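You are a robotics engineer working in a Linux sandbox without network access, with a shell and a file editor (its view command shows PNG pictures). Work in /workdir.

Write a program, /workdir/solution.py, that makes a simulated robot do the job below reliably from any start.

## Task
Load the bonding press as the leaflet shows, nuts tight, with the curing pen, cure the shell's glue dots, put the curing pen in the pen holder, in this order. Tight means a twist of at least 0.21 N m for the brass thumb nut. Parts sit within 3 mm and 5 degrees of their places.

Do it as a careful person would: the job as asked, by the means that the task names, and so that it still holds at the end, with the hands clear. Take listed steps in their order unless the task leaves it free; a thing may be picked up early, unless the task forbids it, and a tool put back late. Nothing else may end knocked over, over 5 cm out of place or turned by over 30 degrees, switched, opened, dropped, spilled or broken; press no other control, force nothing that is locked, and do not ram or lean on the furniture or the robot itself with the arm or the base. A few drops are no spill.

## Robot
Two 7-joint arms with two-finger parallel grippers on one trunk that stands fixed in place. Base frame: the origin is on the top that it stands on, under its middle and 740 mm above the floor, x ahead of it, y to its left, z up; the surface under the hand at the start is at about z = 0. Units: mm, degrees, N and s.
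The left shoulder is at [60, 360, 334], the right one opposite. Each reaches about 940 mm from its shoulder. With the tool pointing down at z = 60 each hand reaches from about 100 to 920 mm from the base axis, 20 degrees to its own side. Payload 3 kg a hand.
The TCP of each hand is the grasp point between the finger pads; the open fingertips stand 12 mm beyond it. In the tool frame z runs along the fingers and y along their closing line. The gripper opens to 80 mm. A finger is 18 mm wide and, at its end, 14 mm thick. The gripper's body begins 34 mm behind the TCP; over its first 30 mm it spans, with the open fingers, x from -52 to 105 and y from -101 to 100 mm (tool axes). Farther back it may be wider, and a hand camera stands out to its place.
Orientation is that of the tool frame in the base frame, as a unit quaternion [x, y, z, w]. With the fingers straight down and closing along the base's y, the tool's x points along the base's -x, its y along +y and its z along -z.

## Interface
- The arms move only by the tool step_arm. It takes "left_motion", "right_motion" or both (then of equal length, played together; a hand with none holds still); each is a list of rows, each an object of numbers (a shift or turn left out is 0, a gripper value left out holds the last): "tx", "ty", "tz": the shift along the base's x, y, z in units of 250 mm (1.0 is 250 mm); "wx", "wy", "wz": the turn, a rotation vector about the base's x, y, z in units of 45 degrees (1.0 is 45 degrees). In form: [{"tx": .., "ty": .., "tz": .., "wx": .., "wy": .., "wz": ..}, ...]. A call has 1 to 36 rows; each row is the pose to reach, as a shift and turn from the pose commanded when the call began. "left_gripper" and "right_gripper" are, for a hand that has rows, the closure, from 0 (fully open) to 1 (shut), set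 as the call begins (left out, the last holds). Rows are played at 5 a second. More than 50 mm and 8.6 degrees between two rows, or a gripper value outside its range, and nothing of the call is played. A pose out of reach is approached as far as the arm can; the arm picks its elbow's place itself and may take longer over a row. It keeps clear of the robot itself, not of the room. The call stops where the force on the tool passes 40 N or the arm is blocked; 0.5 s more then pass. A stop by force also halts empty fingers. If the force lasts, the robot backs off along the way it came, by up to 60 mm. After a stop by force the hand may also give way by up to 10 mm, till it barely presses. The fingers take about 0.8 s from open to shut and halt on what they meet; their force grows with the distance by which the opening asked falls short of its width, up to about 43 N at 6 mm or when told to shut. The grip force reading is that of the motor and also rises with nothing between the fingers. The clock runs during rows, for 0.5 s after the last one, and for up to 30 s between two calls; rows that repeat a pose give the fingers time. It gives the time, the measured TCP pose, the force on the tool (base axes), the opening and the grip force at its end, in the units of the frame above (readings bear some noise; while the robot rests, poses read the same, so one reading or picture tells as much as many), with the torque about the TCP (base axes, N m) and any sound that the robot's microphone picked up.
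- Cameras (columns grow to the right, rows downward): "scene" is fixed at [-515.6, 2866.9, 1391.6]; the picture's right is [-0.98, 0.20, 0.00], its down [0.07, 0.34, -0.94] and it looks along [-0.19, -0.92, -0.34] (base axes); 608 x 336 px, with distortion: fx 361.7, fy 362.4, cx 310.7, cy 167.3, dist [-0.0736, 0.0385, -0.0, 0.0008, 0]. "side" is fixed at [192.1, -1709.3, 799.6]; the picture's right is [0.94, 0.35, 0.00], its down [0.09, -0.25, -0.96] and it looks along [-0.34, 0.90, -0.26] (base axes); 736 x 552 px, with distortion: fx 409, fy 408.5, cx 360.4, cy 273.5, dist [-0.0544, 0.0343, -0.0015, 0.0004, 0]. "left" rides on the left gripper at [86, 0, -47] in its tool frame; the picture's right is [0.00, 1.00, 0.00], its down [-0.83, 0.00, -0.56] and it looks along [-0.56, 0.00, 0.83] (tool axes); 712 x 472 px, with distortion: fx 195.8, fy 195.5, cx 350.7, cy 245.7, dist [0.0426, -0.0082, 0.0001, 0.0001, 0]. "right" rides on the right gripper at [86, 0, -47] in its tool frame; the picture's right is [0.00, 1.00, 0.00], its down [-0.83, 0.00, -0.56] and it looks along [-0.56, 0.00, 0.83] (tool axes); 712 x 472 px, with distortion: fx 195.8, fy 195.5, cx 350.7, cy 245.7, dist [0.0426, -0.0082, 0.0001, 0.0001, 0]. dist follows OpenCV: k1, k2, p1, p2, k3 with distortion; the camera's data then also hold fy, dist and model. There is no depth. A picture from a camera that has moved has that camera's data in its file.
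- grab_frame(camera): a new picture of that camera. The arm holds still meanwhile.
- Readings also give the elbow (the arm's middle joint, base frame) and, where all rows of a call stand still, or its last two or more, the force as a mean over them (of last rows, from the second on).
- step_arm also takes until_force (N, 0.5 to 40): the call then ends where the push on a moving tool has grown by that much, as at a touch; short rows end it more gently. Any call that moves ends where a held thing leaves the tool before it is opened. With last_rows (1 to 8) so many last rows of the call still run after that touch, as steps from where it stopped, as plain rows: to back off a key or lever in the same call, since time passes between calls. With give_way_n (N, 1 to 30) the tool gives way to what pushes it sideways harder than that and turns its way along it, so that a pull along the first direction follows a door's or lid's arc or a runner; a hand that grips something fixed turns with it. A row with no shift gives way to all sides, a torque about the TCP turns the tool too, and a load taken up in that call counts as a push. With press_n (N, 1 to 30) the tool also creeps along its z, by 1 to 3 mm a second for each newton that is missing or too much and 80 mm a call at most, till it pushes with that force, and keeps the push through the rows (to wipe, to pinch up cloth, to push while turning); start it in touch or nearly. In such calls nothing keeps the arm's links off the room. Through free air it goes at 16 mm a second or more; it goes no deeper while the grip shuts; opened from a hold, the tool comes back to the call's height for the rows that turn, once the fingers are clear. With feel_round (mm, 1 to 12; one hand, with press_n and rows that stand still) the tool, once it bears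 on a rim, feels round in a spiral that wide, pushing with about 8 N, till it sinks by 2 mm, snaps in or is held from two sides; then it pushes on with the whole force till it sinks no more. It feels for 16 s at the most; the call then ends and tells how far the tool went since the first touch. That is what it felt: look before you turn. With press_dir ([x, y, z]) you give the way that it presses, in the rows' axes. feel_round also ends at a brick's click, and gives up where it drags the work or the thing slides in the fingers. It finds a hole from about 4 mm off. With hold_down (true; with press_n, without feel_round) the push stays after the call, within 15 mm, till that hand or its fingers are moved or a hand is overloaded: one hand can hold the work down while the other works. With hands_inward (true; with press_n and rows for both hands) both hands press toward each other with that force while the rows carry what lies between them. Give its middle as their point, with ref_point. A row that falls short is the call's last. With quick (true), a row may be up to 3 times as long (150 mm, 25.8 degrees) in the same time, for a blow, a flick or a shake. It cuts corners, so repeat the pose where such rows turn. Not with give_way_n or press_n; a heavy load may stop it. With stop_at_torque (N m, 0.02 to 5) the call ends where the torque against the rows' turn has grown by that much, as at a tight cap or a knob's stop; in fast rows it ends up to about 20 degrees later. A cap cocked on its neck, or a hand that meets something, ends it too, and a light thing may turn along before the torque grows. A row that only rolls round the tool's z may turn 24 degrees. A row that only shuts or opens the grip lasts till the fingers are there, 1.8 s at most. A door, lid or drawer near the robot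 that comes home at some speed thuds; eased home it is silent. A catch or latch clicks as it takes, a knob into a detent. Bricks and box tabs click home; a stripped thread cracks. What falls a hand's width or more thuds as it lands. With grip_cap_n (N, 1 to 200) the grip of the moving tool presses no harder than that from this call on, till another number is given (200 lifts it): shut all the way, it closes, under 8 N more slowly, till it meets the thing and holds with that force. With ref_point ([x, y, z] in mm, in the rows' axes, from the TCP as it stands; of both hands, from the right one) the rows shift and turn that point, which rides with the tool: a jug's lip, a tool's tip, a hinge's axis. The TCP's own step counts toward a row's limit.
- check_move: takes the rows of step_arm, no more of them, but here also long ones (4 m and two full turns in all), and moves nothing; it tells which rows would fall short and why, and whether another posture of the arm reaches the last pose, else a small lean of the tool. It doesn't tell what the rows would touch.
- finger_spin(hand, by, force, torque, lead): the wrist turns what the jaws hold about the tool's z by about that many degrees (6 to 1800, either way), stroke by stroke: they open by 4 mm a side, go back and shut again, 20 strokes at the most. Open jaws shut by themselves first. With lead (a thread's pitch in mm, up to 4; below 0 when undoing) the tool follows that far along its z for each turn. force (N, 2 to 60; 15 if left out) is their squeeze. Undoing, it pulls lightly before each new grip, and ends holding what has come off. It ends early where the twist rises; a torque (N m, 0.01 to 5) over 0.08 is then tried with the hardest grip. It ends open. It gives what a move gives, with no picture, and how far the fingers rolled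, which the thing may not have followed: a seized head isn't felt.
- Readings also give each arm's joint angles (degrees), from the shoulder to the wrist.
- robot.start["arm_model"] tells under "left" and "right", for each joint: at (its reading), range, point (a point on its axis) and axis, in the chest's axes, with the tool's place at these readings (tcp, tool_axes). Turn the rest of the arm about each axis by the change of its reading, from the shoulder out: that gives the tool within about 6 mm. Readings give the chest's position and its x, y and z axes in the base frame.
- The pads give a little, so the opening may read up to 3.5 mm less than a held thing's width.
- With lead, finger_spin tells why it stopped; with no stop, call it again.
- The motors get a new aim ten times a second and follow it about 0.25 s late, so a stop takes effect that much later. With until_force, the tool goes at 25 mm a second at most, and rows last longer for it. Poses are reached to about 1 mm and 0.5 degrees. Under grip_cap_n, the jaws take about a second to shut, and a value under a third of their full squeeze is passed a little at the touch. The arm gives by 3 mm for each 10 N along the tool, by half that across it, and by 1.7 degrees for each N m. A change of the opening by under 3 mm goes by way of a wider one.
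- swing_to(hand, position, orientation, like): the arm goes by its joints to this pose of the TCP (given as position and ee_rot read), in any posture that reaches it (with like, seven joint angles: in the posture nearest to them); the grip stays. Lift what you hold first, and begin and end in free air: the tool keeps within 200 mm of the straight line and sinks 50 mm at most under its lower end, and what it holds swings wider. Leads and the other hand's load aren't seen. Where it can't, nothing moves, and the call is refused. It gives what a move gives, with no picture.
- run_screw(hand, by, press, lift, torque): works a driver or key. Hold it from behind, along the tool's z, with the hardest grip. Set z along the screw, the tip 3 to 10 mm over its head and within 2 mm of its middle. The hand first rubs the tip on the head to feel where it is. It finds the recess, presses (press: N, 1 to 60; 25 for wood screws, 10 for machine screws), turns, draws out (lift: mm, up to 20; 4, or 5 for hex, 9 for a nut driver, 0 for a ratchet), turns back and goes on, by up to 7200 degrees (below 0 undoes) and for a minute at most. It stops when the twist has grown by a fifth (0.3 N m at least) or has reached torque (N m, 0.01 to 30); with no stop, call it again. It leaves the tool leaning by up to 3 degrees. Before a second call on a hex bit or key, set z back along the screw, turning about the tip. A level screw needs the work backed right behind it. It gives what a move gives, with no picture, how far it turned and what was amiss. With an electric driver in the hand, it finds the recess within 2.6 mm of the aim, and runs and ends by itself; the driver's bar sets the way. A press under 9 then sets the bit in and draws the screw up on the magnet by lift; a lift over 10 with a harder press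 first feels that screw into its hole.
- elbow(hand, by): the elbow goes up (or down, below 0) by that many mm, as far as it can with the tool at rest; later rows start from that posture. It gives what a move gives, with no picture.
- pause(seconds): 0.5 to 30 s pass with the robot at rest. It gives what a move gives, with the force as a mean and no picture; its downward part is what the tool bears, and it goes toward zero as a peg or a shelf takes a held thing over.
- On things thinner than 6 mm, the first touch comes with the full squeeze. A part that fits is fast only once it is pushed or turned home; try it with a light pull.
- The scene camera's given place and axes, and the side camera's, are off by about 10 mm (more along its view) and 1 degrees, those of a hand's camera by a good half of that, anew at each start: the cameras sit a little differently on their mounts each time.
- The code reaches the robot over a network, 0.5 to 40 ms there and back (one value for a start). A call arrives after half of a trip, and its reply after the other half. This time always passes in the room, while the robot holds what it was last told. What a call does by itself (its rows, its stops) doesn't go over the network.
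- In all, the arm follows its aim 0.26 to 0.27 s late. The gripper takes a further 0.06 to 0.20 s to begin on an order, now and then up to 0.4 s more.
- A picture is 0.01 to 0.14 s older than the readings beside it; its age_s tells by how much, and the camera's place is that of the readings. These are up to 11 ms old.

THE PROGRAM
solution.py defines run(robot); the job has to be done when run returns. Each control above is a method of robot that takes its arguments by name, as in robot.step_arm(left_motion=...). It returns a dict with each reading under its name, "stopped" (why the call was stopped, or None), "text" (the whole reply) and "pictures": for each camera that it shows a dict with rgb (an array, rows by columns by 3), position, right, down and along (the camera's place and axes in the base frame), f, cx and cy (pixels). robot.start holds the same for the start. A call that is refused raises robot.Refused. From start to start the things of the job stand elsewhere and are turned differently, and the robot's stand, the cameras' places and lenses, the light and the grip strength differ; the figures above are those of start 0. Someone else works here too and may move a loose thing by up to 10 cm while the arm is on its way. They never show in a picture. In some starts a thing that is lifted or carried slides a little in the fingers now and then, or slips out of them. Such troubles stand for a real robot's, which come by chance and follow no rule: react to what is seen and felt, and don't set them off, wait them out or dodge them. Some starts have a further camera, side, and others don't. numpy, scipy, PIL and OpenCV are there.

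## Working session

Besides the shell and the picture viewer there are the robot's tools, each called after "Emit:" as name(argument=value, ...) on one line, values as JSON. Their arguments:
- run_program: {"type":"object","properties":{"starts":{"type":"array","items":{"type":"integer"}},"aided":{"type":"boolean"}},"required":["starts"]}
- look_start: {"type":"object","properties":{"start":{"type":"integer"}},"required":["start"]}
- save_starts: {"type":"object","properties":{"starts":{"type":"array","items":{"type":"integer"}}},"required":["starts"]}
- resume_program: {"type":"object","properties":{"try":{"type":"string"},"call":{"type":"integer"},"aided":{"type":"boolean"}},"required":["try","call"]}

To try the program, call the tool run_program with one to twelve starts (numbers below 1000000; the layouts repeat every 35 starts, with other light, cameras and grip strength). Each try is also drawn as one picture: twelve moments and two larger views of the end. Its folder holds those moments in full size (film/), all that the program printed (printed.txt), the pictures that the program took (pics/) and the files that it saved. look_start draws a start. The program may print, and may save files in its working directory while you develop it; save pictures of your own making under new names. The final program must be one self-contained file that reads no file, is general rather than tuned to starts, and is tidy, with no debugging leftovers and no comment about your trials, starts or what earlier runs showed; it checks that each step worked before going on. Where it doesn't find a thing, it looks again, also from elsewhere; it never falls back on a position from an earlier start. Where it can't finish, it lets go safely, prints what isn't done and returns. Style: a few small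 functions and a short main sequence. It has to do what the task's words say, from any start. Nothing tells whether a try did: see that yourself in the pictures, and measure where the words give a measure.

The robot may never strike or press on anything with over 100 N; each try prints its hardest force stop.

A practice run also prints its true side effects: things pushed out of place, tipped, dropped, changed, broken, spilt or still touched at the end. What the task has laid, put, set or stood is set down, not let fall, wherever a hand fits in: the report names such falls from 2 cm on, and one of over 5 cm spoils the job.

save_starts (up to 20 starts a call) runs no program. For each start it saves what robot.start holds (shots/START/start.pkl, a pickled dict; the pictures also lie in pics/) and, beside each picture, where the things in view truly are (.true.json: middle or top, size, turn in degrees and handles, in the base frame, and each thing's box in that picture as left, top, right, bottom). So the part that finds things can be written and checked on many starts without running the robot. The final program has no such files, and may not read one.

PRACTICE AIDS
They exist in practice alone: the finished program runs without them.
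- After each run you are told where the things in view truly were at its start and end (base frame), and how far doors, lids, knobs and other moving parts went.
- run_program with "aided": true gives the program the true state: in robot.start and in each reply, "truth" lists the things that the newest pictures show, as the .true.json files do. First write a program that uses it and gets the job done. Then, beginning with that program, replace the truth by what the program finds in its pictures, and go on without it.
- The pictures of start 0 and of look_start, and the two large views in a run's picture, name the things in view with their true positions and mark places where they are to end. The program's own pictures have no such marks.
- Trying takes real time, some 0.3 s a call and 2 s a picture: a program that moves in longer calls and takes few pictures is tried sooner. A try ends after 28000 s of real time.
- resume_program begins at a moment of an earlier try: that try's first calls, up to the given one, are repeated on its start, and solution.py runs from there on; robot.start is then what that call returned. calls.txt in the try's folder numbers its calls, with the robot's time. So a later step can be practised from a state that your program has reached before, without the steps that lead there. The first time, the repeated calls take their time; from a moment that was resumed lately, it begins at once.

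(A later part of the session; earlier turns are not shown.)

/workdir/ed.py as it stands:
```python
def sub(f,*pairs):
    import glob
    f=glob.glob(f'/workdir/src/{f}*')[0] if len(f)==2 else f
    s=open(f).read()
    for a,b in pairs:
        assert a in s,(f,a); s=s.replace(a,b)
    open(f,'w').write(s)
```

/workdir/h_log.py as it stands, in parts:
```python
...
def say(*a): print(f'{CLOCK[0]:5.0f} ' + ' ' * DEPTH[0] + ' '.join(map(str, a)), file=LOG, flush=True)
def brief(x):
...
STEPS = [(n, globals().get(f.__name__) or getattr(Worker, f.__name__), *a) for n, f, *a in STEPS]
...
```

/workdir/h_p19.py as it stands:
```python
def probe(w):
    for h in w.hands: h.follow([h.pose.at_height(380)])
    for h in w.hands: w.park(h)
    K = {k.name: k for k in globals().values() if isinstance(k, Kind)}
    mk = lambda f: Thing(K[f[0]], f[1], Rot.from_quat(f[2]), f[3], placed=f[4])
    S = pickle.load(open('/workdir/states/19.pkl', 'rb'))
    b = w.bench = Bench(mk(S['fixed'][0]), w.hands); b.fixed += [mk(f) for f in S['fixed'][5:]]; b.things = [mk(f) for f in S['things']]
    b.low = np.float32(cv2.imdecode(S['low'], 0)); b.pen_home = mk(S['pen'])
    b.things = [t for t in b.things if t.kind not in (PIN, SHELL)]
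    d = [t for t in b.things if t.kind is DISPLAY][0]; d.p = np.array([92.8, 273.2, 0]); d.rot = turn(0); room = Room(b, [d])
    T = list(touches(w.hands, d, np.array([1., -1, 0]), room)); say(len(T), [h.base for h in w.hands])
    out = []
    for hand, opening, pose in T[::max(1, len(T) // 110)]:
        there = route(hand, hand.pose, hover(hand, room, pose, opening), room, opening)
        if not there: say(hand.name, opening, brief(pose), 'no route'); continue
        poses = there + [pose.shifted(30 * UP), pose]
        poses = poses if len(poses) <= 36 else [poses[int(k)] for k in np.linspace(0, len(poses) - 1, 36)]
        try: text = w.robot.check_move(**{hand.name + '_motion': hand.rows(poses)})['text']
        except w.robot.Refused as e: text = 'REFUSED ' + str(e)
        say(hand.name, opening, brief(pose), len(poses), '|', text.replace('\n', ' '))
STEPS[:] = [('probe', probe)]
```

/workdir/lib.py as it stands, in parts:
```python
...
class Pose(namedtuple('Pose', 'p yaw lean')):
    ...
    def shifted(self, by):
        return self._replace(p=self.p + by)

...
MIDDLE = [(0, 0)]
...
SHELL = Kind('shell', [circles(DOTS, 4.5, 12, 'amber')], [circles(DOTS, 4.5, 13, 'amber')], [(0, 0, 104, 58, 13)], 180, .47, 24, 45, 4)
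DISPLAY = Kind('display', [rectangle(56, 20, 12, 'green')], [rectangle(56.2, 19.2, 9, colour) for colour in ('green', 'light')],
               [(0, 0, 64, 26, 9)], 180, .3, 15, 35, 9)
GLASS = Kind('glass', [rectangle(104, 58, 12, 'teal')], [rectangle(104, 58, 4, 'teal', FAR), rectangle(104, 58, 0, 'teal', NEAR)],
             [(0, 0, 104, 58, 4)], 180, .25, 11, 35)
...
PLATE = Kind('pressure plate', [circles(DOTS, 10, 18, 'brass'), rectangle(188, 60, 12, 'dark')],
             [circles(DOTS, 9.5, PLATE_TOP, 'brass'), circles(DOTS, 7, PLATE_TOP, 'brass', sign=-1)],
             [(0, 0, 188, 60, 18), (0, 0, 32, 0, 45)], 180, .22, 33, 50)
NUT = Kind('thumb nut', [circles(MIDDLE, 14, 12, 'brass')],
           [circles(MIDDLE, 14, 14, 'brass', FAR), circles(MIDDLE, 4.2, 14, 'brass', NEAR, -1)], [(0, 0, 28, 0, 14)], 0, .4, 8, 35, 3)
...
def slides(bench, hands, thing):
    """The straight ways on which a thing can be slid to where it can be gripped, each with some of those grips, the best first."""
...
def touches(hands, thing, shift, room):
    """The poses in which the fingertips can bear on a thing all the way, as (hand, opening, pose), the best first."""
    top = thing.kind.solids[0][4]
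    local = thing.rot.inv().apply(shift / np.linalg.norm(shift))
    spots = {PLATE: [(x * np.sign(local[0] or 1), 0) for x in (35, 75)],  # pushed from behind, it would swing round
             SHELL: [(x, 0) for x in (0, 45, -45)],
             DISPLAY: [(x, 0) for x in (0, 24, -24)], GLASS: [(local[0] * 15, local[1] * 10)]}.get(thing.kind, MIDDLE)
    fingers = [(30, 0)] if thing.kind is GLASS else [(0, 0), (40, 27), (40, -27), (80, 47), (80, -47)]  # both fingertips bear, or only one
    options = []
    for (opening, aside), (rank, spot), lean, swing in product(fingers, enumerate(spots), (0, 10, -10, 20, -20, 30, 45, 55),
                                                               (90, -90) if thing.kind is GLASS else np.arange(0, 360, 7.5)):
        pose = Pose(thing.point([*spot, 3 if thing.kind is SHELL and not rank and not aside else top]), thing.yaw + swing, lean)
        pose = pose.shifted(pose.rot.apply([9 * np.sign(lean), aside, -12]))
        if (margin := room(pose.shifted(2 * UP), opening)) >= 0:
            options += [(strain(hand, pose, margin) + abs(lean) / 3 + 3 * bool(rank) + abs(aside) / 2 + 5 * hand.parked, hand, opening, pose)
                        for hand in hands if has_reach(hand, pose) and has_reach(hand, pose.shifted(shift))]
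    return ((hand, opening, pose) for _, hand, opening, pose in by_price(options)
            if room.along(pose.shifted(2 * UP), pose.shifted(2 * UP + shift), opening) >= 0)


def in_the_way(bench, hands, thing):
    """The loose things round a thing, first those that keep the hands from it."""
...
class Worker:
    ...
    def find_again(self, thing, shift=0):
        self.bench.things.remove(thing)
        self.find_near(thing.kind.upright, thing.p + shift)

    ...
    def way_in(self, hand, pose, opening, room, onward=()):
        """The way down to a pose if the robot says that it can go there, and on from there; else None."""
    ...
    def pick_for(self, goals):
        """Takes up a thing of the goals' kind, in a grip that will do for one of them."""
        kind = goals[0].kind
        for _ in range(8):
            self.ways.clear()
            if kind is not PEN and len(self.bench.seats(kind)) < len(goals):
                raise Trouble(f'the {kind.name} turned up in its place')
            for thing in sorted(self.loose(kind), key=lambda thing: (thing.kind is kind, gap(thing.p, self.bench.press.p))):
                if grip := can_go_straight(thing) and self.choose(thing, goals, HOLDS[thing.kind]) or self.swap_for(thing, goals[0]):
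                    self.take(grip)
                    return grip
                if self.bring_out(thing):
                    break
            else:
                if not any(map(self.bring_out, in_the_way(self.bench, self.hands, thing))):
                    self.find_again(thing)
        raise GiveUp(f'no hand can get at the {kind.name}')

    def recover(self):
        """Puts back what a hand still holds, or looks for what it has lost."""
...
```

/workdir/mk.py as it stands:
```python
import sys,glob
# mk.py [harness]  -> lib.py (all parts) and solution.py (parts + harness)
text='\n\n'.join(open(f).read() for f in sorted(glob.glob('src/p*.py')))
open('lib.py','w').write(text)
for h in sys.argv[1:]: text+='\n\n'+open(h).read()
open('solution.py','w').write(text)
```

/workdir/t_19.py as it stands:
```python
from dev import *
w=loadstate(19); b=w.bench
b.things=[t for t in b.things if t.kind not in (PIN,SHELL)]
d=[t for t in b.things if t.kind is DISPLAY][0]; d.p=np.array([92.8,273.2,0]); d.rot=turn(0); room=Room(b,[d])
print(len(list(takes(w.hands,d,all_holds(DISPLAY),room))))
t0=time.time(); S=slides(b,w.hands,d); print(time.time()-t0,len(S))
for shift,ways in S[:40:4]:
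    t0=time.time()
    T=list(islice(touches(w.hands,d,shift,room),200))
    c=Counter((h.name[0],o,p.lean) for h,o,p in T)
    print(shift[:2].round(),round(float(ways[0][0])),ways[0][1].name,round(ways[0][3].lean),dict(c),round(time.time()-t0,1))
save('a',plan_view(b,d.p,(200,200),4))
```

```bash
cd /workdir; cp -r src src_bak9; python - <<'E'
from ed import sub
sub('p4',("""    spots = {PLATE: [(x * np.sign(local[0] or 1), 0) for x in (35, 75)],  # pushed from behind, it would swing round
             SHELL: [(x, 0) for x in (0, 45, -45)],
             DISPLAY: [(x, 0) for x in (0, 24, -24)], GLASS: [(local[0] * 15, local[1] * 10)]}.get(thing.kind, MIDDLE)
""","""    leading = np.copysign(1, local[:2])
    spots = {PLATE: [leading * (x, 0) for x in (35, 75)],  # pushed from behind, it would swing round
             SHELL: [(0, 0), (45, 0), (-45, 0)], DISPLAY: [(0, 0), (24, 0), (-24, 0), leading * (28, 9)],
             NUT: [(0, 0), leading * 7], GLASS: [local[:2] * (15, 10), leading * (30, 15)]}.get(thing.kind, MIDDLE)
"""),("(0, 10, -10, 20, -20, 30, 45, 55),\n","(0, 10, -10, 20, -20, 30, 45, 52, 58, 62),\n"))
sub('p5',("""        kind = goals[0].kind
        for _ in range(8):
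            self.ways.clear()
""","""        kind, stuck = goals[0].kind, 0
        for _ in range(10):
            self.ways.clear()
"""),("""                if not any(map(self.bring_out, in_the_way(self.bench, self.hands, thing))):
                    self.find_again(thing)
""","""                if not any(map(self.bring_out, in_the_way(self.bench, self.hands, thing))):
                    if (stuck := stuck + 1) > 2:
                        break
                    self.find_again(thing)
"""))
sub('h_p19.py',("T[::max(1, len(T) // 110)]","[t for t in T if t[0].name == 'left'][:40]"),("STEPS[:] = [('probe', probe)]","""    for share, (shift, ways) in product((1, .5), slides(b, w.hands, d)[:40]):
        if any(w.way_in(hand, pose, hold.wide, room) for _, hand, hold, pose in ways):
            for hand, opening, pose in islice(touches(w.hands, d, share * shift, room), 200):
                if w.way_in(hand, pose, opening, room, [pose.shifted(share * shift / 2), pose.shifted(share * shift)]):
                    say('OK', share, shift, hand.name, opening, brief(pose)); return
            say('no touch', share, shift)
STEPS[:] = [('probe', probe)]"""))
E
python mk.py h_log.py h_p19.py; python -u t_19.py
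```

```text
0
5.444653034210205 48
[  41. -155.] 7 right 0 {('r', 0, -20): 6, ('r', 0, 45): 1, ('r', 40, -20): 7, ('r', 80, -20): 4, ('r', 80, 30): 1, ('r', 80, 20): 3, ('r', 40, -10): 2, ('r', 80, -10): 1, ('r', 40, 20): 1} 2.5
[ 71. -71.] 27 right 20 {('r', 40, 45): 8, ('r', 0, -20): 7, ('r', 40, 30): 4, ('r', 80, 45): 8, ('r', 40, -20): 10, ('r', 0, 45): 1, ('l', 80, 52): 2, ('r', 80, 30): 6, ('r', 80, -20): 17, ('r', 80, -10): 4, ('r', 80, 20): 3, ('r', 40, -10): 2, ('r', 40, 20): 1} 2.4
[ 61. -35.] 36 right 30 {('r', 40, 45): 8, ('r', 0, -20): 11, ('r', 40, 30): 4, ('r', 80, 45): 9, ('l', 0, 58): 2, ('r', 40, -20): 10, ('r', 0, 45): 1, ('l', 80, 52): 3, ('r', 80, 30): 6, ('r', 80, -20): 21, ('r', 0, 52): 1, ('r', 0, 58): 2, ('r', 80, -10): 6, ('l', 80, 58): 7, ('r', 80, 20): 3, ('r', 40, -10): 2, ('l', 40, 58): 1, ('r', 40, 20): 1, ('r', 80, 58): 1} 2.3
[ 49. -49.] 38 right 30 {('l', 40, 52): 1, ('r', 40, 45): 8, ('r', 0, -20): 11, ('r', 40, 30): 4, ('r', 80, 45): 9, ('l', 0, 58): 4, ('r', 40, -20): 10, ('r', 0, 45): 1, ('l', 80, 52): 4, ('r', 80, 30): 6, ('r', 80, -20): 16, ('r', 0, 52): 2, ('r', 0, 58): 4, ('l', 40, 58): 3, ('r', 80, -10): 4, ('l', 80, 58): 7, ('r', 80, 20): 3, ('r', 40, -10): 2, ('r', 40, 20): 1, ('r', 80, 58): 1} 2.3
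[  -0. -190.] 16 right 10 {('r', 80, 30): 1, ('r', 40, 30): 1} 2.5
[70.  0.] 46 right 30 {('r', 40, 45): 10, ('r', 80, 45): 11, ('r', 0, 58): 1, ('r', 80, 30): 6, ('r', 40, -20): 8, ('r', 80, -20): 17, ('r', 40, 30): 1, ('l', 80, 58): 3, ('r', 80, 20): 2} 2.4
[ -65. -113.] 41 right 10 {('r', 40, 45): 1, ('r', 40, 52): 2, ('l', 0, 58): 3, ('r', 80, 45): 1, ('r', 80, 52): 3, ('r', 0, 52): 1, ('r', 0, 58): 2, ('r', 40, 58): 2, ('l', 80, 58): 2, ('r', 80, 58): 2} 2.4
[ -49. -184.] 38 right 20 {('r', 40, 45): 2, ('r', 40, 52): 1, ('r', 0, 52): 1, ('r', 0, 58): 1} 2.5
[-18. -68.] 68 right -10 {('r', 40, 45): 4, ('r', 40, 52): 6, ('l', 0, 58): 9, ('r', 80, 45): 4, ('r', 80, 52): 5, ('r', 40, -20): 6, ('r', 80, 30): 2, ('l', 40, 58): 12, ('r', 0, 58): 6, ('r', 80, -20): 8, ('r', 40, 58): 6, ('r', 40, 30): 2, ('l', 80, 58): 9, ('r', 80, 58): 4, ('r', 0, 52): 1, ('r', 80, 20): 1} 2.4
[-50. -87.] 69 right -20 {('r', 40, 45): 1, ('r', 40, 52): 4, ('l', 0, 58): 5, ('r', 80, 45): 3, ('r', 80, 52): 5, ('l', 40, 58): 8, ('r', 80, -20): 2, ('r', 40, 58): 4, ('l', 80, 58): 5, ('r', 80, 58): 3, ('r', 0, 58): 2} 2.3
```

Emit:
run_program(starts=[124], aided=true)

```text
start 124: the program ran to its end; ended at 111 s after 372 calls; force stops 0; side effects: none; picture: runs/056_start124/film.png
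truly, at the start (base frame, mm): locating pin middle [552.0, 130.0, 16.0], turned 111.0 degrees; grey cover shell middle [348.0, -130.0, 7.0], turned 102.0 degrees; cover glass middle [386.0, 183.0, 16.0], turned -112.0 degrees; black pressure plate middle [252.0, -413.0, 23.0], turned -92.0 degrees; brass thumb nut middle [406.0, -323.0, 7.0], turned 173.0 degrees; curing pen middle [340.0, -470.0, 67.0], turned -90.0 degrees; pen holder top [340.0, -470.0, 6.0], turned -90.0 degrees; leaflet middle [559.0, -137.0, 133.0], turned -91.0 degrees
truly, at the end (base frame, mm): locating pin middle [552.0, 130.0, 16.0], turned 111.0 degrees; grey cover shell middle [348.0, -130.0, 7.0], turned 102.0 degrees; cover glass middle [386.0, 183.0, 16.0], turned -112.0 degrees; black pressure plate middle [252.0, -413.0, 23.0], turned -92.0 degrees; brass thumb nut middle [406.0, -323.0, 7.0], turned 173.0 degrees; curing pen middle [340.0, -470.0, 67.0], turned -90.0 degrees; pen holder top [340.0, -470.0, 6.0], turned -90.0 degrees
```

```bash
cd /workdir; python mk.py; sed 's/hand would fall short: //; s/the arm would meet//; s/no clear posture reaches the last pose from here//; s/ degrees about the base axes//; s/it does with the tool turned by//; s/ degrees//' runs/056_start124/log.txt | cut -c6-120 | head -70
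```

```text
 282 [array([ 60. , 360. , 333.9]), array([  60. , -360. ,  333.9])]
 left 0 (122.8,260.8,23.5 y-60 l52) 35 | left row 35 (row 35:  the robot's body; short by 25.0 mm and 0.0; ;  [6.0,
 left 0 (123.2,261.1,23.5 y-52 l52) 35 | left row 35 (row 35:  the robot's body; short by 25.0 mm and 0.0; ;  [4.0,
 left 40 (147.9,267.4,23.5 y-75 l52) 35 | left row 34, 35 (row 34:  the robot's body; short by 9.0 mm and 0.0; ;  [
 left 40 (147.2,270.9,23.5 y-68 l52) 34 | left row 33, 34 (row 33:  the robot's body; short by 4.0 mm and 0.0; ;  [
 left 40 (99.4,247.3,23.5 y-60 l52) 36 | left row 36 (row 36:  the robot's body; short by 11.0 mm and 0.0; ;  [6.0,
 left 40 (101.8,244.7,23.5 y-52 l52) 36 | left row 36 (row 36:  the robot's body; short by 10.0 mm and 0.0; ;  [4.0
 left 40 (104.5,242.3,23.5 y-45 l52) 36 | left row 35, 36 (row 35:  the robot's body; short by 6.0 mm and 0.0; ;  [
 left 40 (107.5,240.4,23.5 y-38 l52) 36 | left row 35, 36 (row 35:  the robot's body; short by 10.0 mm and 0.0; ano
 left 0 (116.8,267.8,23.0 y-90 l58) no route
 left 0 (120.8,258.8,23.0 y-90 l58) no route
 left 0 (117.5,267.8,23.0 y-82 l58) 36 | left row 36 (row 36:  the robot's body; short by 31.0 mm and 0.0; )
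 left 0 (121.5,258.8,23.0 y-82 l58) 36 | left row 36 (row 36:  the robot's body; short by 17.0 mm and 0.0; another 
 left 80 (82.1,237.3,23.5 y-60 l52) 36 | left row 36 (row 36:  the robot's body; short by 6.0 mm and 0.0; ;  [6.0, 
 left 0 (118.2,268.0,23.0 y-75 l58) 36 | left row 36 (row 36:  the robot's body; short by 24.0 mm and 0.0; ;  [15.0
 left 0 (122.2,259.0,23.0 y-75 l58) 36 | every row is in reach
 left 80 (85.9,232.5,23.5 y-52 l52) 36 | every row is in reach
 left 0 (118.9,268.2,23.0 y-68 l58) 36 | left row 35, 36 (row 35:  the robot's body; short by 12.0 mm and 0.0; ;  [
 left 0 (122.9,259.2,23.0 y-68 l58) 36 | every row is in reach
 left 80 (90.3,228.2,23.5 y-45 l52) 36 | every row is in reach
 left 0 (119.5,268.5,23.0 y-60 l58) 35 | left row 34, 35 (row 34:  the robot's body; short by 6.0 mm and 0.0; ;  [6
 left 0 (123.5,259.5,23.0 y-60 l58) 35 | every row is in reach
 left 80 (95.3,224.5,23.5 y-38 l52) 36 | every row is in reach
 left 0 (120.1,268.9,23.0 y-52 l58) 35 | left row 34, 35 (row 34:  the robot's body; short by 6.0 mm and 0.0; ;  [5
 left 0 (124.1,259.9,23.0 y-52 l58) 35 | every row is in reach
 left 80 (100.7,221.5,23.5 y-30 l52) 36 | left row 35, 36 (row 35:  the robot's body; short by 6.0 mm and 0.0; anot
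 left 0 (120.6,269.4,23.0 y-45 l58) 34 | left row 33, 34 (row 33:  the robot's body; short by 12.0 mm and 0.0; ;  [
 left 80 (106.4,219.3,23.5 y-22 l52) 36 | left row 35, 36 (row 35:  the robot's body; short by 7.0 mm and 0.0; anot
 left 0 (124.6,260.4,23.0 y-45 l58) 34 | left row 34 (row 34:  the robot's body; short by 28.0 mm and 0.0; another 
 left 0 (121.1,269.9,23.0 y-38 l58) 33 | left row 32, 33 (row 32:  the robot's body; short by 19.0 mm and 0.0; ;  [
 left 80 (167.9,266.5,23.5 y-82 l52) 34 | left row 33, 34 (row 33:  the robot's body; short by 6.0 mm and 0.0; anot
 left 80 (78.9,242.6,23.5 y-68 l52) 36 | left row 36 (row 36:  the robot's body; short by 13.0 mm and 0.0; ;  [7.0,
 left 40 (146.1,274.3,23.5 y-60 l52) 33 | left row 33 (row 33:  the robot's body; short by 27.0 mm and 0.0; ;  [6.0
 left 40 (146.9,255.3,23.0 y-98 l58) 36 | left row 36 (row 36:  the robot's body; short by 25.0 mm and 0.0; ;  [2.0
 left 40 (143.8,267.8,23.0 y-90 l58) 36 | left row 35, 36 (row 35:  the robot's body; short by 28.0 mm and 0.0; )
 left 40 (142.9,264.3,23.0 y-98 l58) 36 | left row 36 (row 36:  the robot's body; short by 42.0 mm and 0.0; )
 left 40 (147.8,258.8,23.0 y-90 l58) 36 | left row 35, 36 (row 35:  the robot's body; short by 15.0 mm and 0.0; ano
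 left 40 (144.3,271.4,23.0 y-82 l58) 35 | left row 34, 35 (row 34:  the robot's body; short by 23.0 mm and 0.0; ;  
 left 40 (148.3,262.4,23.0 y-82 l58) 35 | left row 34, 35 (row 34:  the robot's body; short by 10.0 mm and 0.0; ano
 left 40 (144.3,275.0,23.0 y-75 l58) 35 | left row 34, 35 (row 34:  the robot's body; short by 18.0 mm and 0.0; ;  
 left 40 (148.3,266.0,23.0 y-75 l58) 35 | left row 34, 35 (row 34:  the robot's body; short by 6.0 mm and 0.0; anot
 no touch 1 [  41.4 -154.5    0. ]
 no touch 1 [  80.  -138.6    0. ]
 no touch 1 [  33.6 -125.6    0. ]
 no touch 1 [  65.  -112.6    0. ]
 no touch 1 [ 70.7 -70.7   0. ]
 no touch 1 [ 50.  -86.6   0. ]
 no touch 1 [  -0. -160.    0.]
 no touch 1 [  -0. -130.    0.]
 OK 1 [ 60.6 -35.    0. ] left 40 (96.1,252.0,23.0 y-75 l58)
 282 [array([ 60. , 360. , 333.9]), array([  60. , -360. ,  333.9])]
 left 0 (122.8,260.8,23.5 y-60 l52) 35 | left row 35 (row 35:  the robot's body; short by 25.0 mm and 0.0; ;  [6.0,
 left 0 (123.2,261.1,23.5 y-52 l52) 35 | left row 35 (row 35:  the robot's body; short by 25.0 mm and 0.0; ;  [4.0,
 left 40 (147.9,267.4,23.5 y-75 l52) 35 | left row 34, 35 (row 34:  the robot's body; short by 7.0 mm and 0.0; ;  [
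 left 40 (147.2,270.9,23.5 y-68 l52) 34 | left row 33, 34 (row 33:  the robot's body; short by 4.0 mm and 0.0; ;  [
 left 40 (99.4,247.3,23.5 y-60 l52) 36 | left row 36 (row 36:  the robot's body; short by 10.0 mm and 0.0; ;  [6.0,
 left 40 (101.8,244.7,23.5 y-52 l52) 36 | left row 36 (row 36:  the robot's body; short by 9.0 mm and 0.0; ;  [4.0,
 left 40 (104.5,242.3,23.5 y-45 l52) 36 | left row 35, 36 (row 35:  the robot's body; short by 6.0 mm and 0.0; ;  [
 left 40 (107.5,240.4,23.5 y-38 l52) 36 | left row 35, 36 (row 35:  the robot's body; short by 12.0 mm and 0.0; ano
 left 0 (116.8,267.8,23.0 y-90 l58) no route
 left 0 (120.8,258.8,23.0 y-90 l58) no route
 left 0 (117.5,267.8,23.0 y-82 l58) 36 | left row 36 (row 36:  the robot's body; short by 31.0 mm and 0.0; )
 left 0 (121.5,258.8,23.0 y-82 l58) 36 | left row 36 (row 36:  the robot's body; short by 17.0 mm and 0.0; another 
 left 80 (82.1,237.3,23.5 y-60 l52) 36 | left row 36 (row 36:  the robot's body; short by 4.0 mm and 0.0; ;  [6.0, 
 left 0 (118.2,268.0,23.0 y-75 l58) 36 | left row 36 (row 36:  the robot's body; short by 23.0 mm and 0.0; ;  [14.0
 left 0 (122.2,259.0,23.0 y-75 l58) 36 | every row is in reach
 left 80 (85.9,232.5,23.5 y-52 l52) 36 | every row is in reach
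 left 0 (118.9,268.2,23.0 y-68 l58) 36 | left row 35, 36 (row 35:  the robot's body; short by 12.0 mm and 0.0; ;  [
 left 0 (122.9,259.2,23.0 y-68 l58) 36 | every row is in reach
 left 80 (90.3,228.2,23.5 y-45 l52) 36 | every row is in reach
```

```bash
cd /workdir; python mk.py h_log.py
```

```text
(no output)
```

Emit:
run_program(starts=[124,128,129,130,131,132,133,134,135], aided=true)

```text
start 124: the program ran to its end; ended at 1258 s after 895 calls; force stops 1, the hardest at 40 N; side effects: none; picture: runs/057_start124/film.png
truly, at the start (base frame, mm): locating pin middle [552.0, 130.0, 16.0], turned 111.0 degrees; grey cover shell middle [348.0, -130.0, 7.0], turned 102.0 degrees; cover glass middle [386.0, 183.0, 16.0], turned -112.0 degrees; black pressure plate middle [252.0, -413.0, 23.0], turned -92.0 degrees; brass thumb nut middle [406.0, -323.0, 7.0], turned 173.0 degrees; curing pen middle [340.0, -470.0, 67.0], turned -90.0 degrees; pen holder top [340.0, -470.0, 6.0], turned -90.0 degrees; leaflet middle [559.0, -137.0, 133.0], turned -91.0 degrees
truly, at the end (base frame, mm): grey cover shell middle [225.0, -100.0, 71.0], turned 90.0 degrees; green display middle [100.0, 217.0, 5.0], turned -49.0 degrees; cover glass middle [386.0, 183.0, 16.0], turned -112.0 degrees; black pressure plate middle [252.0, -413.0, 23.0], turned -92.0 degrees; curing pen middle [340.0, -470.0, 67.0], turned -90.0 degrees; pen holder top [340.0, -470.0, 6.0], turned -90.0 degrees
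Trying again: the fingers did not get hold of the locating pin
Trying again: the left hand could not get to [188. -64. 118.]
Trying again: the left hand could not get to [ 189. -303.   64.]
Trying again: the left hand could not get to [ 189. -303.   64.]
Trying again: the left hand could not get to [ 189. -303.   64.]
Trying again: the left hand could not get to [ 262. -136.  118.]
Trying again: the left hand could not get to [542. 152. 120.]
Trying again: the right hand could not get to [ 53. 179. 112.]
Trying again: the right hand could not get to [390. 349.  51.]
Trying again: the right hand could not get to [103. 216.  51.]
Trying again: the right hand could not get to [103. 216.  51.]
Trying again: the right hand could not get to [103. 216.  51.]
Trying again: the right hand could not get to [103. 216.  51.]
Trying again: the right hand could not get to [103. 216.  51.]
Trying again: the right hand could not get to [103. 216.  51.]
Trying again: the right hand could not get to [103. 216.  51.]
Trying again: the right hand could not get to [103. 216.  51.]
Trying again: the right hand could not get to [103. 216.  51.]
Trying again: the right hand could not get to [103. 216.  51.]
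Trying again: the right hand could not get to [103. 216.  51.]
Trying again: the right hand could not get to [103. 216.  51.]
Trying again: the right hand could not get to [103. 216.  51.]
Trying again: the right hand could not get to [103. 216.  51.]
Trying again: the right hand could not get to [103. 216.  51.]
Trying again: the right hand could not get to [103. 216.  51.]
Trying again: the right hand could not get to [103. 216.  51.]
Trying again: the right hand could not get to [103. 216.  51.]
Trying again: the right hand could not get to [103. 216.  51.]
Trying again: the right hand could not get to [103. 216.  51.]
Trying again: the right hand could not get to [103. 216.  51.]
Trying again: the right hand could not get to [103. 216.  51.]
Trying again: the right hand could not get to [103. 216.  51.]
Stopped, since it kept going wrong. Not done: loading the display, loading the glass, loading the pressure plate, tightening the nuts, curing the glue dots and putting the pen back

start 128: the program ran to its end; ended at 1294 s after 719 calls; force stops 0; side effects: none; picture: runs/057_start128/film.png
truly, at the start (base frame, mm): locating pin middle [290.0, -2.0, 16.0], turned -159.0 degrees; grey cover shell middle [438.0, -82.0, 7.0], turned 3.0 degrees; green display middle [289.0, 318.0, 5.0], turned 86.0 degrees; cover glass middle [392.0, 172.0, 2.0], turned -70.0 degrees; black pressure plate middle [211.0, -450.0, 23.0], turned 15.0 degrees; brass thumb nut middle [367.0, -347.0, 7.0], turned -130.0 degrees; brass thumb nut middle [394.0, -262.0, 7.0], turned -119.0 degrees; curing pen middle [390.0, -520.0, 67.0], turned -90.0 degrees; pen holder top [390.0, -520.0, 6.0], turned -90.0 degrees; leaflet middle [625.0, -124.0, 133.0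], turned -94.0 degrees
truly, at the end (base frame, mm): locating pin middle [238.0, -186.0, 70.0], turned -75.0 degrees; locating pin middle [312.0, -114.0, 70.0], turned 105.0 degrees; locating pin middle [238.0, -114.0, 70.0], turned 165.0 degrees; locating pin middle [312.0, -186.0, 70.0], turned -16.0 degrees; grey cover shell middle [276.0, -150.0, 70.0], turned 90.0 degrees; cover glass middle [274.0, -150.0, 79.0], turned -90.0 degrees; black pressure plate middle [275.0, -149.0, 104.0], turned 90.0 degrees; brass thumb nut middle [275.0, -228.0, 106.0], turned 1.0 degrees; brass thumb nut middle [275.0, -72.0, 106.0], turned 170.0 degrees; curing pen middle [388.0, -520.0, 67.0], turned -89.0 degrees; pen holder top [390.0, -520.0, 6.0], turned -90.0 degrees

start 129: the program ran to its end; ended at 1645 s after 948 calls; force stops 1, the hardest at 40 N; side effects: none; picture: runs/057_start129/film.png
truly, at the start (base frame, mm): locating pin middle [250.0, 6.0, 16.0], turned 161.0 degrees; locating pin middle [429.0, 219.0, 16.0], turned 66.0 degrees; locating pin middle [415.0, 272.0, 16.0], turned 154.0 degrees; grey cover shell middle [426.0, -26.0, 7.0], turned -119.0 degrees; green display middle [356.0, 143.0, 5.0], turned -27.0 degrees; cover glass middle [470.0, 141.0, 16.0], turned -90.0 degrees; black pressure plate middle [215.0, -540.0, 23.0], turned 42.0 degrees; brass thumb nut middle [427.0, -217.0, 7.0], turned 105.0 degrees; brass thumb nut middle [373.0, -124.0, 7.0], turned -24.0 degrees; curing pen middle [390.0, -520.0, 67.0], turned -90.0 degrees; pen holder top [390.0, -520.0, 6.0], turned -90.0 degrees; leaflet middle [631.0, -148.0, 133.0], turned -84.0 degrees
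truly, at the end (base frame, mm): locating pin middle [238.0, -114.0, 70.0], turned -14.0 degrees; locating pin middle [312.0, -114.0, 70.0], turned -135.0 degrees; locating pin middle [312.0, -186.0, 70.0], turned 26.0 degrees; locating pin middle [238.0, -186.0, 70.0], turned -26.0 degrees; grey cover shell middle [275.0, -150.0, 70.0], turned -90.0 degrees; green display middle [275.0, -150.0, 72.0], turned -91.0 degrees; cover glass middle [276.0, -150.0, 79.0], turned -90.0 degrees; black pressure plate middle [274.0, -150.0, 104.0], turned 90.0 degrees; brass thumb nut middle [275.0, -72.0, 106.0], turned 19.0 degrees; brass thumb nut middle [275.0, -228.0, 107.0], turned -174.0 degrees; curing pen middle [390.0, -518.0, 67.0], turned -89.0 degrees; pen holder top [390.0, -520.0, 6.0], turned -90.0 degrees
Trying again: the locating pin is not where it was
Trying again: the glass slipped out of the fingers
Trying again: the thumb nut is not where it was
Trying again: the thumb nut is not where it was
Trying again: the thumb nut slipped out of the fingers

start 130: the program ran to its end; ended at 2963 s after 1921 calls; force stops 1, the hardest at 40 N; side effects: none; picture: runs/057_start130/film.png
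truly, at the start (base frame, mm): locating pin middle [371.0, 336.0, 16.0], turned 169.0 degrees; grey cover shell middle [452.0, 103.0, 7.0], turned -99.0 degrees; green display middle [374.0, 517.0, 5.0], turned 113.0 degrees; cover glass middle [471.0, 425.0, 16.0], turned -90.0 degrees; black pressure plate middle [216.0, -214.0, 23.0], turned -13.0 degrees; brass thumb nut middle [366.0, -117.0, 7.0], turned 121.0 degrees; brass thumb nut middle [470.0, -20.0, 7.0], turned 156.0 degrees; curing pen middle [390.0, -220.0, 67.0], turned -90.0 degrees; pen holder top [390.0, -220.0, 6.0], turned -90.0 degrees; leaflet middle [625.0, 179.0, 133.0], turned -93.0 degrees
truly, at the end (base frame, mm): locating pin middle [238.0, 186.0, 70.0], turned -135.0 degrees; locating pin middle [308.0, 208.0, 71.0], turned -126.0 degrees; locating pin middle [312.0, 114.0, 70.0], turned -135.0 degrees; grey cover shell middle [275.0, 150.0, 71.0], turned -89.0 degrees; green display middle [374.0, 517.0, 5.0], turned 113.0 degrees; cover glass middle [471.0, 425.0, 16.0], turned -90.0 degrees; black pressure plate middle [216.0, -214.0, 23.0], turned -13.0 degrees; brass thumb nut middle [366.0, -117.0, 7.0], turned 121.0 degrees; brass thumb nut middle [470.0, -20.0, 7.0], turned 156.0 degrees; curing pen middle [390.0, -220.0, 67.0], turned -90.0 degrees; green valve middle [385.0, -920.0, 24.0], turned -90.0 degrees; throttle plate middle [290.0, -920.0, 6.0], turned -90.0 degrees; blue valve middle [385.0, -975.0, 24.0], turned -90.0 degrees; throttle plate middle [290.0, -975.0, 6.0], turned -90.0 degrees; yellow valve middle [385.0, -1030.0, 24.0], turned -90.0 degrees; throttle plate middle [290.0, -1030.0, 6.0], turned -90.0 degrees
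Trying again: the locating pin is not where it was
Trying again: the locating pin slipped out of the fingers
Trying again: the right hand could not get to [235. 107. 120.]
Trying again: the fingers did not get hold of the fallen pin
Trying again: the fingers did not get hold of the fallen pin
Trying again: the fingers did not get hold of the fallen pin
Trying again: the fingers did not get hold of the fallen pin
Trying again: the fingers did not get hold of the fallen pin
Trying again: the fingers did not get hold of the fallen pin
Trying again: the fingers did not get hold of the fallen pin
Trying again: the fingers did not get hold of the fallen pin
Trying again: the fingers did not get hold of the fallen pin
Trying again: the fingers did not get hold of the fallen pin
Trying again: the fingers did not get hold of the fallen pin
Trying again: the fingers did not get hold of the fallen pin
Trying again: the fingers did not get hold of the fallen pin
Trying again: the fingers did not get hold of the fallen pin
Trying again: the locating pin does not sit in its place
Stopped, since no hand can get at the locating pin. Not done: loading the shell, loading the display, loading the glass, loading the pressure plate, tightening the nuts, curing the glue dots and putting the pen back

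start 131: the program ran to its end; ended at 1023 s after 692 calls; force stops 0; side effects: none; picture: runs/057_start131/film.png
truly, at the start (base frame, mm): locating pin middle [490.0, 0.0, 16.0], turned -137.0 degrees; grey cover shell middle [576.0, 313.0, 7.0], turned 90.0 degrees; green display middle [110.0, 55.0, 5.0], turned -140.0 degrees; cover glass middle [455.0, 280.0, 16.0], turned -90.0 degrees; black pressure plate middle [279.0, -236.0, 23.0], turned 177.0 degrees; brass thumb nut middle [317.0, -338.0, 7.0], turned 129.0 degrees; curing pen middle [390.0, -370.0, 67.0], turned -90.0 degrees; pen holder top [390.0, -370.0, 6.0], turned -90.0 degrees; leaflet middle [635.0, -28.0, 133.0], turned -83.0 degrees
truly, at the end (base frame, mm): locating pin middle [237.0, 23.0, 71.0], turned -4.0 degrees; locating pin middle [239.0, -36.0, 70.0], turned -18.0 degrees; grey cover shell middle [275.0, 1.0, 71.0], turned 90.0 degrees; cover glass middle [278.0, 0.0, 83.0], turned -91.0 degrees; black pressure plate middle [274.0, 0.0, 108.0], turned -90.0 degrees; brass thumb nut middle [317.0, -338.0, 7.0], turned 129.0 degrees; brass thumb nut middle [184.0, -160.0, 7.0], turned 144.0 degrees; curing pen middle [390.0, -370.0, 67.0], turned -90.0 degrees; pen holder top [390.0, -370.0, 6.0], turned -90.0 degrees; green valve middle [385.0, -1070.0, 24.0], turned -90.0 degrees; throttle plate middle [290.0, -1070.0, 6.0], turned -90.0 degrees
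Trying again: the pressure plate would not go into its place
Trying again: the pressure plate would not go into its place
Stopped, since no hand can get at the locating pin. Not done: loading the pressure plate, tightening the nuts, curing the glue dots and putting the pen back

start 132: the program ran to its end; ended at 1387 s after 758 calls; force stops 0; side effects: none; picture: runs/057_start132/film.png
truly, at the start (base frame, mm): locating pin middle [442.0, -171.0, 16.0], turned 163.0 degrees; locating pin middle [435.0, 46.0, 16.0], turned 34.0 degrees; locating pin middle [502.0, -12.0, 16.0], turned -118.0 degrees; grey cover shell middle [400.0, 399.0, 7.0], turned 61.0 degrees; green display middle [464.0, -105.0, 5.0], turned -2.0 degrees; cover glass middle [410.0, 173.0, 4.0], turned -67.0 degrees; black pressure plate middle [223.0, -464.0, 23.0], turned 6.0 degrees; brass thumb nut middle [233.0, -244.0, 7.0], turned 70.0 degrees; brass thumb nut middle [454.0, -299.0, 7.0], turned -75.0 degrees; curing pen middle [390.0, -420.0, 67.0], turned -90.0 degrees; pen holder top [390.0, -420.0, 6.0], turned -90.0 degrees; leaflet middle [642.0, -55.0, 133.0], turned -93.0 degrees
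truly, at the end (base frame, mm): locating pin middle [239.0, -14.0, 70.0], turned -52.0 degrees; locating pin middle [312.0, -86.0, 70.0], turned -86.0 degrees; locating pin middle [312.0, -14.0, 70.0], turned 24.0 degrees; locating pin middle [239.0, -86.0, 70.0], turned -158.0 degrees; grey cover shell middle [276.0, -50.0, 70.0], turned 90.0 degrees; cover glass middle [276.0, -51.0, 79.0], turned -90.0 degrees; black pressure plate middle [275.0, -49.0, 103.0], turned 90.0 degrees; brass thumb nut middle [275.0, -128.0, 106.0], turned -3.0 degrees; curing pen middle [391.0, -419.0, 67.0], turned -91.0 degrees; pen holder top [390.0, -420.0, 6.0], turned -90.0 degrees
Trying again: the locating pin is not where it was

start 133: the program ran to its end; ended at 1175 s after 683 calls; force stops 0; side effects: none; picture: runs/057_start133/film.png
truly, at the start (base frame, mm): locating pin middle [510.0, 310.0, 16.0], turned -4.0 degrees; locating pin middle [425.0, 71.0, 16.0], turned 125.0 degrees; locating pin middle [465.0, 501.0, 16.0], turned 78.0 degrees; grey cover shell middle [372.0, 543.0, 7.0], turned 159.0 degrees; green display middle [90.0, 97.0, 5.0], turned 114.0 degrees; cover glass middle [382.0, 379.0, 2.0], turned -86.0 degrees; black pressure plate middle [399.0, -83.0, 23.0], turned 115.0 degrees; brass thumb nut middle [475.0, 120.0, 7.0], turned 168.0 degrees; curing pen middle [390.0, -270.0, 67.0], turned -90.0 degrees; pen holder top [390.0, -270.0, 6.0], turned -90.0 degrees; leaflet middle [646.0, 85.0, 133.0], turned -89.0 degrees
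truly, at the end (base frame, mm): locating pin middle [312.0, 136.0, 70.0], turned 97.0 degrees; locating pin middle [238.0, 136.0, 70.0], turned 2.0 degrees; locating pin middle [312.0, 64.0, 70.0], turned 166.0 degrees; locating pin middle [238.0, 64.0, 70.0], turned -73.0 degrees; grey cover shell middle [274.0, 101.0, 70.0], turned 90.0 degrees; green display middle [274.0, 101.0, 72.0], turned 90.0 degrees; cover glass middle [274.0, 99.0, 79.0], turned -90.0 degrees; black pressure plate middle [275.0, 100.0, 103.0], turned 90.0 degrees; brass thumb nut middle [275.0, 22.0, 106.0], turned -86.0 degrees; brass thumb nut middle [275.0, 178.0, 106.0], turned -173.0 degrees; curing pen middle [391.0, -270.0, 67.0], turned -89.0 degrees; pen holder top [390.0, -270.0, 6.0], turned -90.0 degrees; green valve middle [385.0, -970.0, 24.0], turned -90.0 degrees; throttle plate middle [290.0, -970.0, 6.0], turned -90.0 degrees; blue valve middle [385.0, -1025.0, 24.0], turned -90.0 degrees; throttle plate middle [290.0, -1025.0, 6.0], turned -90.0 degrees
Trying again: the locating pin is not where it was
Trying again: the fingers did not get hold of the thumb nut

start 134: the program ran to its end; ended at 1403 s after 786 calls; force stops 0; side effects: none; picture: runs/057_start134/film.png
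truly, at the start (base frame, mm): locating pin middle [400.0, -63.0, 16.0], turned 173.0 degrees; locating pin middle [106.0, -62.0, 16.0], turned -80.0 degrees; locating pin middle [528.0, 4.0, 16.0], turned 89.0 degrees; locating pin middle [160.0, -16.0, 16.0], turned 169.0 degrees; grey cover shell middle [116.0, 124.0, 7.0], turned -169.0 degrees; green display middle [335.0, 319.0, 5.0], turned -179.0 degrees; cover glass middle [461.0, 106.0, 16.0], turned -101.0 degrees; black pressure plate middle [214.0, -415.0, 23.0], turned 37.0 degrees; brass thumb nut middle [427.0, -387.0, 7.0], turned -30.0 degrees; brass thumb nut middle [363.0, -638.0, 7.0], turned -116.0 degrees; curing pen middle [390.0, -520.0, 67.0], turned -90.0 degrees; pen holder top [390.0, -520.0, 6.0], turned -90.0 degrees; leaflet middle [659.0, -190.0, 133.0], turned -92.0 degrees
truly, at the end (base frame, mm): locating pin middle [238.0, -114.0, 70.0], turned -165.0 degrees; locating pin middle [312.0, -186.0, 70.0], turned -11.0 degrees; locating pin middle [238.0, -186.0, 70.0], turned 76.0 degrees; locating pin middle [312.0, -114.0, 70.0], turned -163.0 degrees; grey cover shell middle [275.0, -150.0, 70.0], turned -90.0 degrees; green display middle [275.0, -150.0, 72.0], turned 90.0 degrees; cover glass middle [275.0, -150.0, 79.0], turned -90.0 degrees; black pressure plate middle [275.0, -151.0, 103.0], turned 90.0 degrees; brass thumb nut middle [275.0, -72.0, 106.0], turned -48.0 degrees; brass thumb nut middle [275.0, -228.0, 106.0], turned -107.0 degrees; curing pen middle [391.0, -519.0, 67.0], turned -89.0 degrees; pen holder top [390.0, -520.0, 6.0], turned -90.0 degrees
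Trying again: the pressure plate slipped out of the fingers

start 135: the program ran to its end; ended at 1314 s after 747 calls; force stops 0; side effects: none; picture: runs/057_start135/film.png
truly, at the start (base frame, mm): locating pin middle [470.0, 40.0, 16.0], turned -72.0 degrees; locating pin middle [489.0, -308.0, 16.0], turned 49.0 degrees; grey cover shell middle [186.0, 242.0, 7.0], turned -54.0 degrees; green display middle [467.0, -20.0, 5.0], turned 42.0 degrees; cover glass middle [552.0, 115.0, 2.0], turned -96.0 degrees; black pressure plate middle [231.0, -371.0, 23.0], turned 121.0 degrees; brass thumb nut middle [376.0, -321.0, 7.0], turned 1.0 degrees; brass thumb nut middle [227.0, -615.0, 7.0], turned -172.0 degrees; curing pen middle [390.0, -520.0, 67.0], turned -90.0 degrees; pen holder top [390.0, -520.0, 6.0], turned -90.0 degrees; leaflet middle [645.0, -175.0, 133.0], turned -91.0 degrees
truly, at the end (base frame, mm): locating pin middle [311.0, -186.0, 70.0], turned -131.0 degrees; locating pin middle [238.0, -114.0, 70.0], turned -152.0 degrees; locating pin middle [238.0, -186.0, 70.0], turned -17.0 degrees; locating pin middle [312.0, -114.0, 70.0], turned 39.0 degrees; grey cover shell middle [275.0, -150.0, 70.0], turned -90.0 degrees; green display middle [275.0, -151.0, 72.0], turned 89.0 degrees; cover glass middle [275.0, -151.0, 79.0], turned -90.0 degrees; black pressure plate middle [275.0, -150.0, 104.0], turned -90.0 degrees; brass thumb nut middle [275.0, -72.0, 106.0], turned -128.0 degrees; brass thumb nut middle [275.0, -228.0, 106.0], turned 51.0 degrees; curing pen middle [391.0, -520.0, 67.0], turned -90.0 degrees; pen holder top [390.0, -520.0, 6.0], turned -90.0 degrees
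Trying again: the locating pin is not where it was
Trying again: the glass slipped out of the fingers
```

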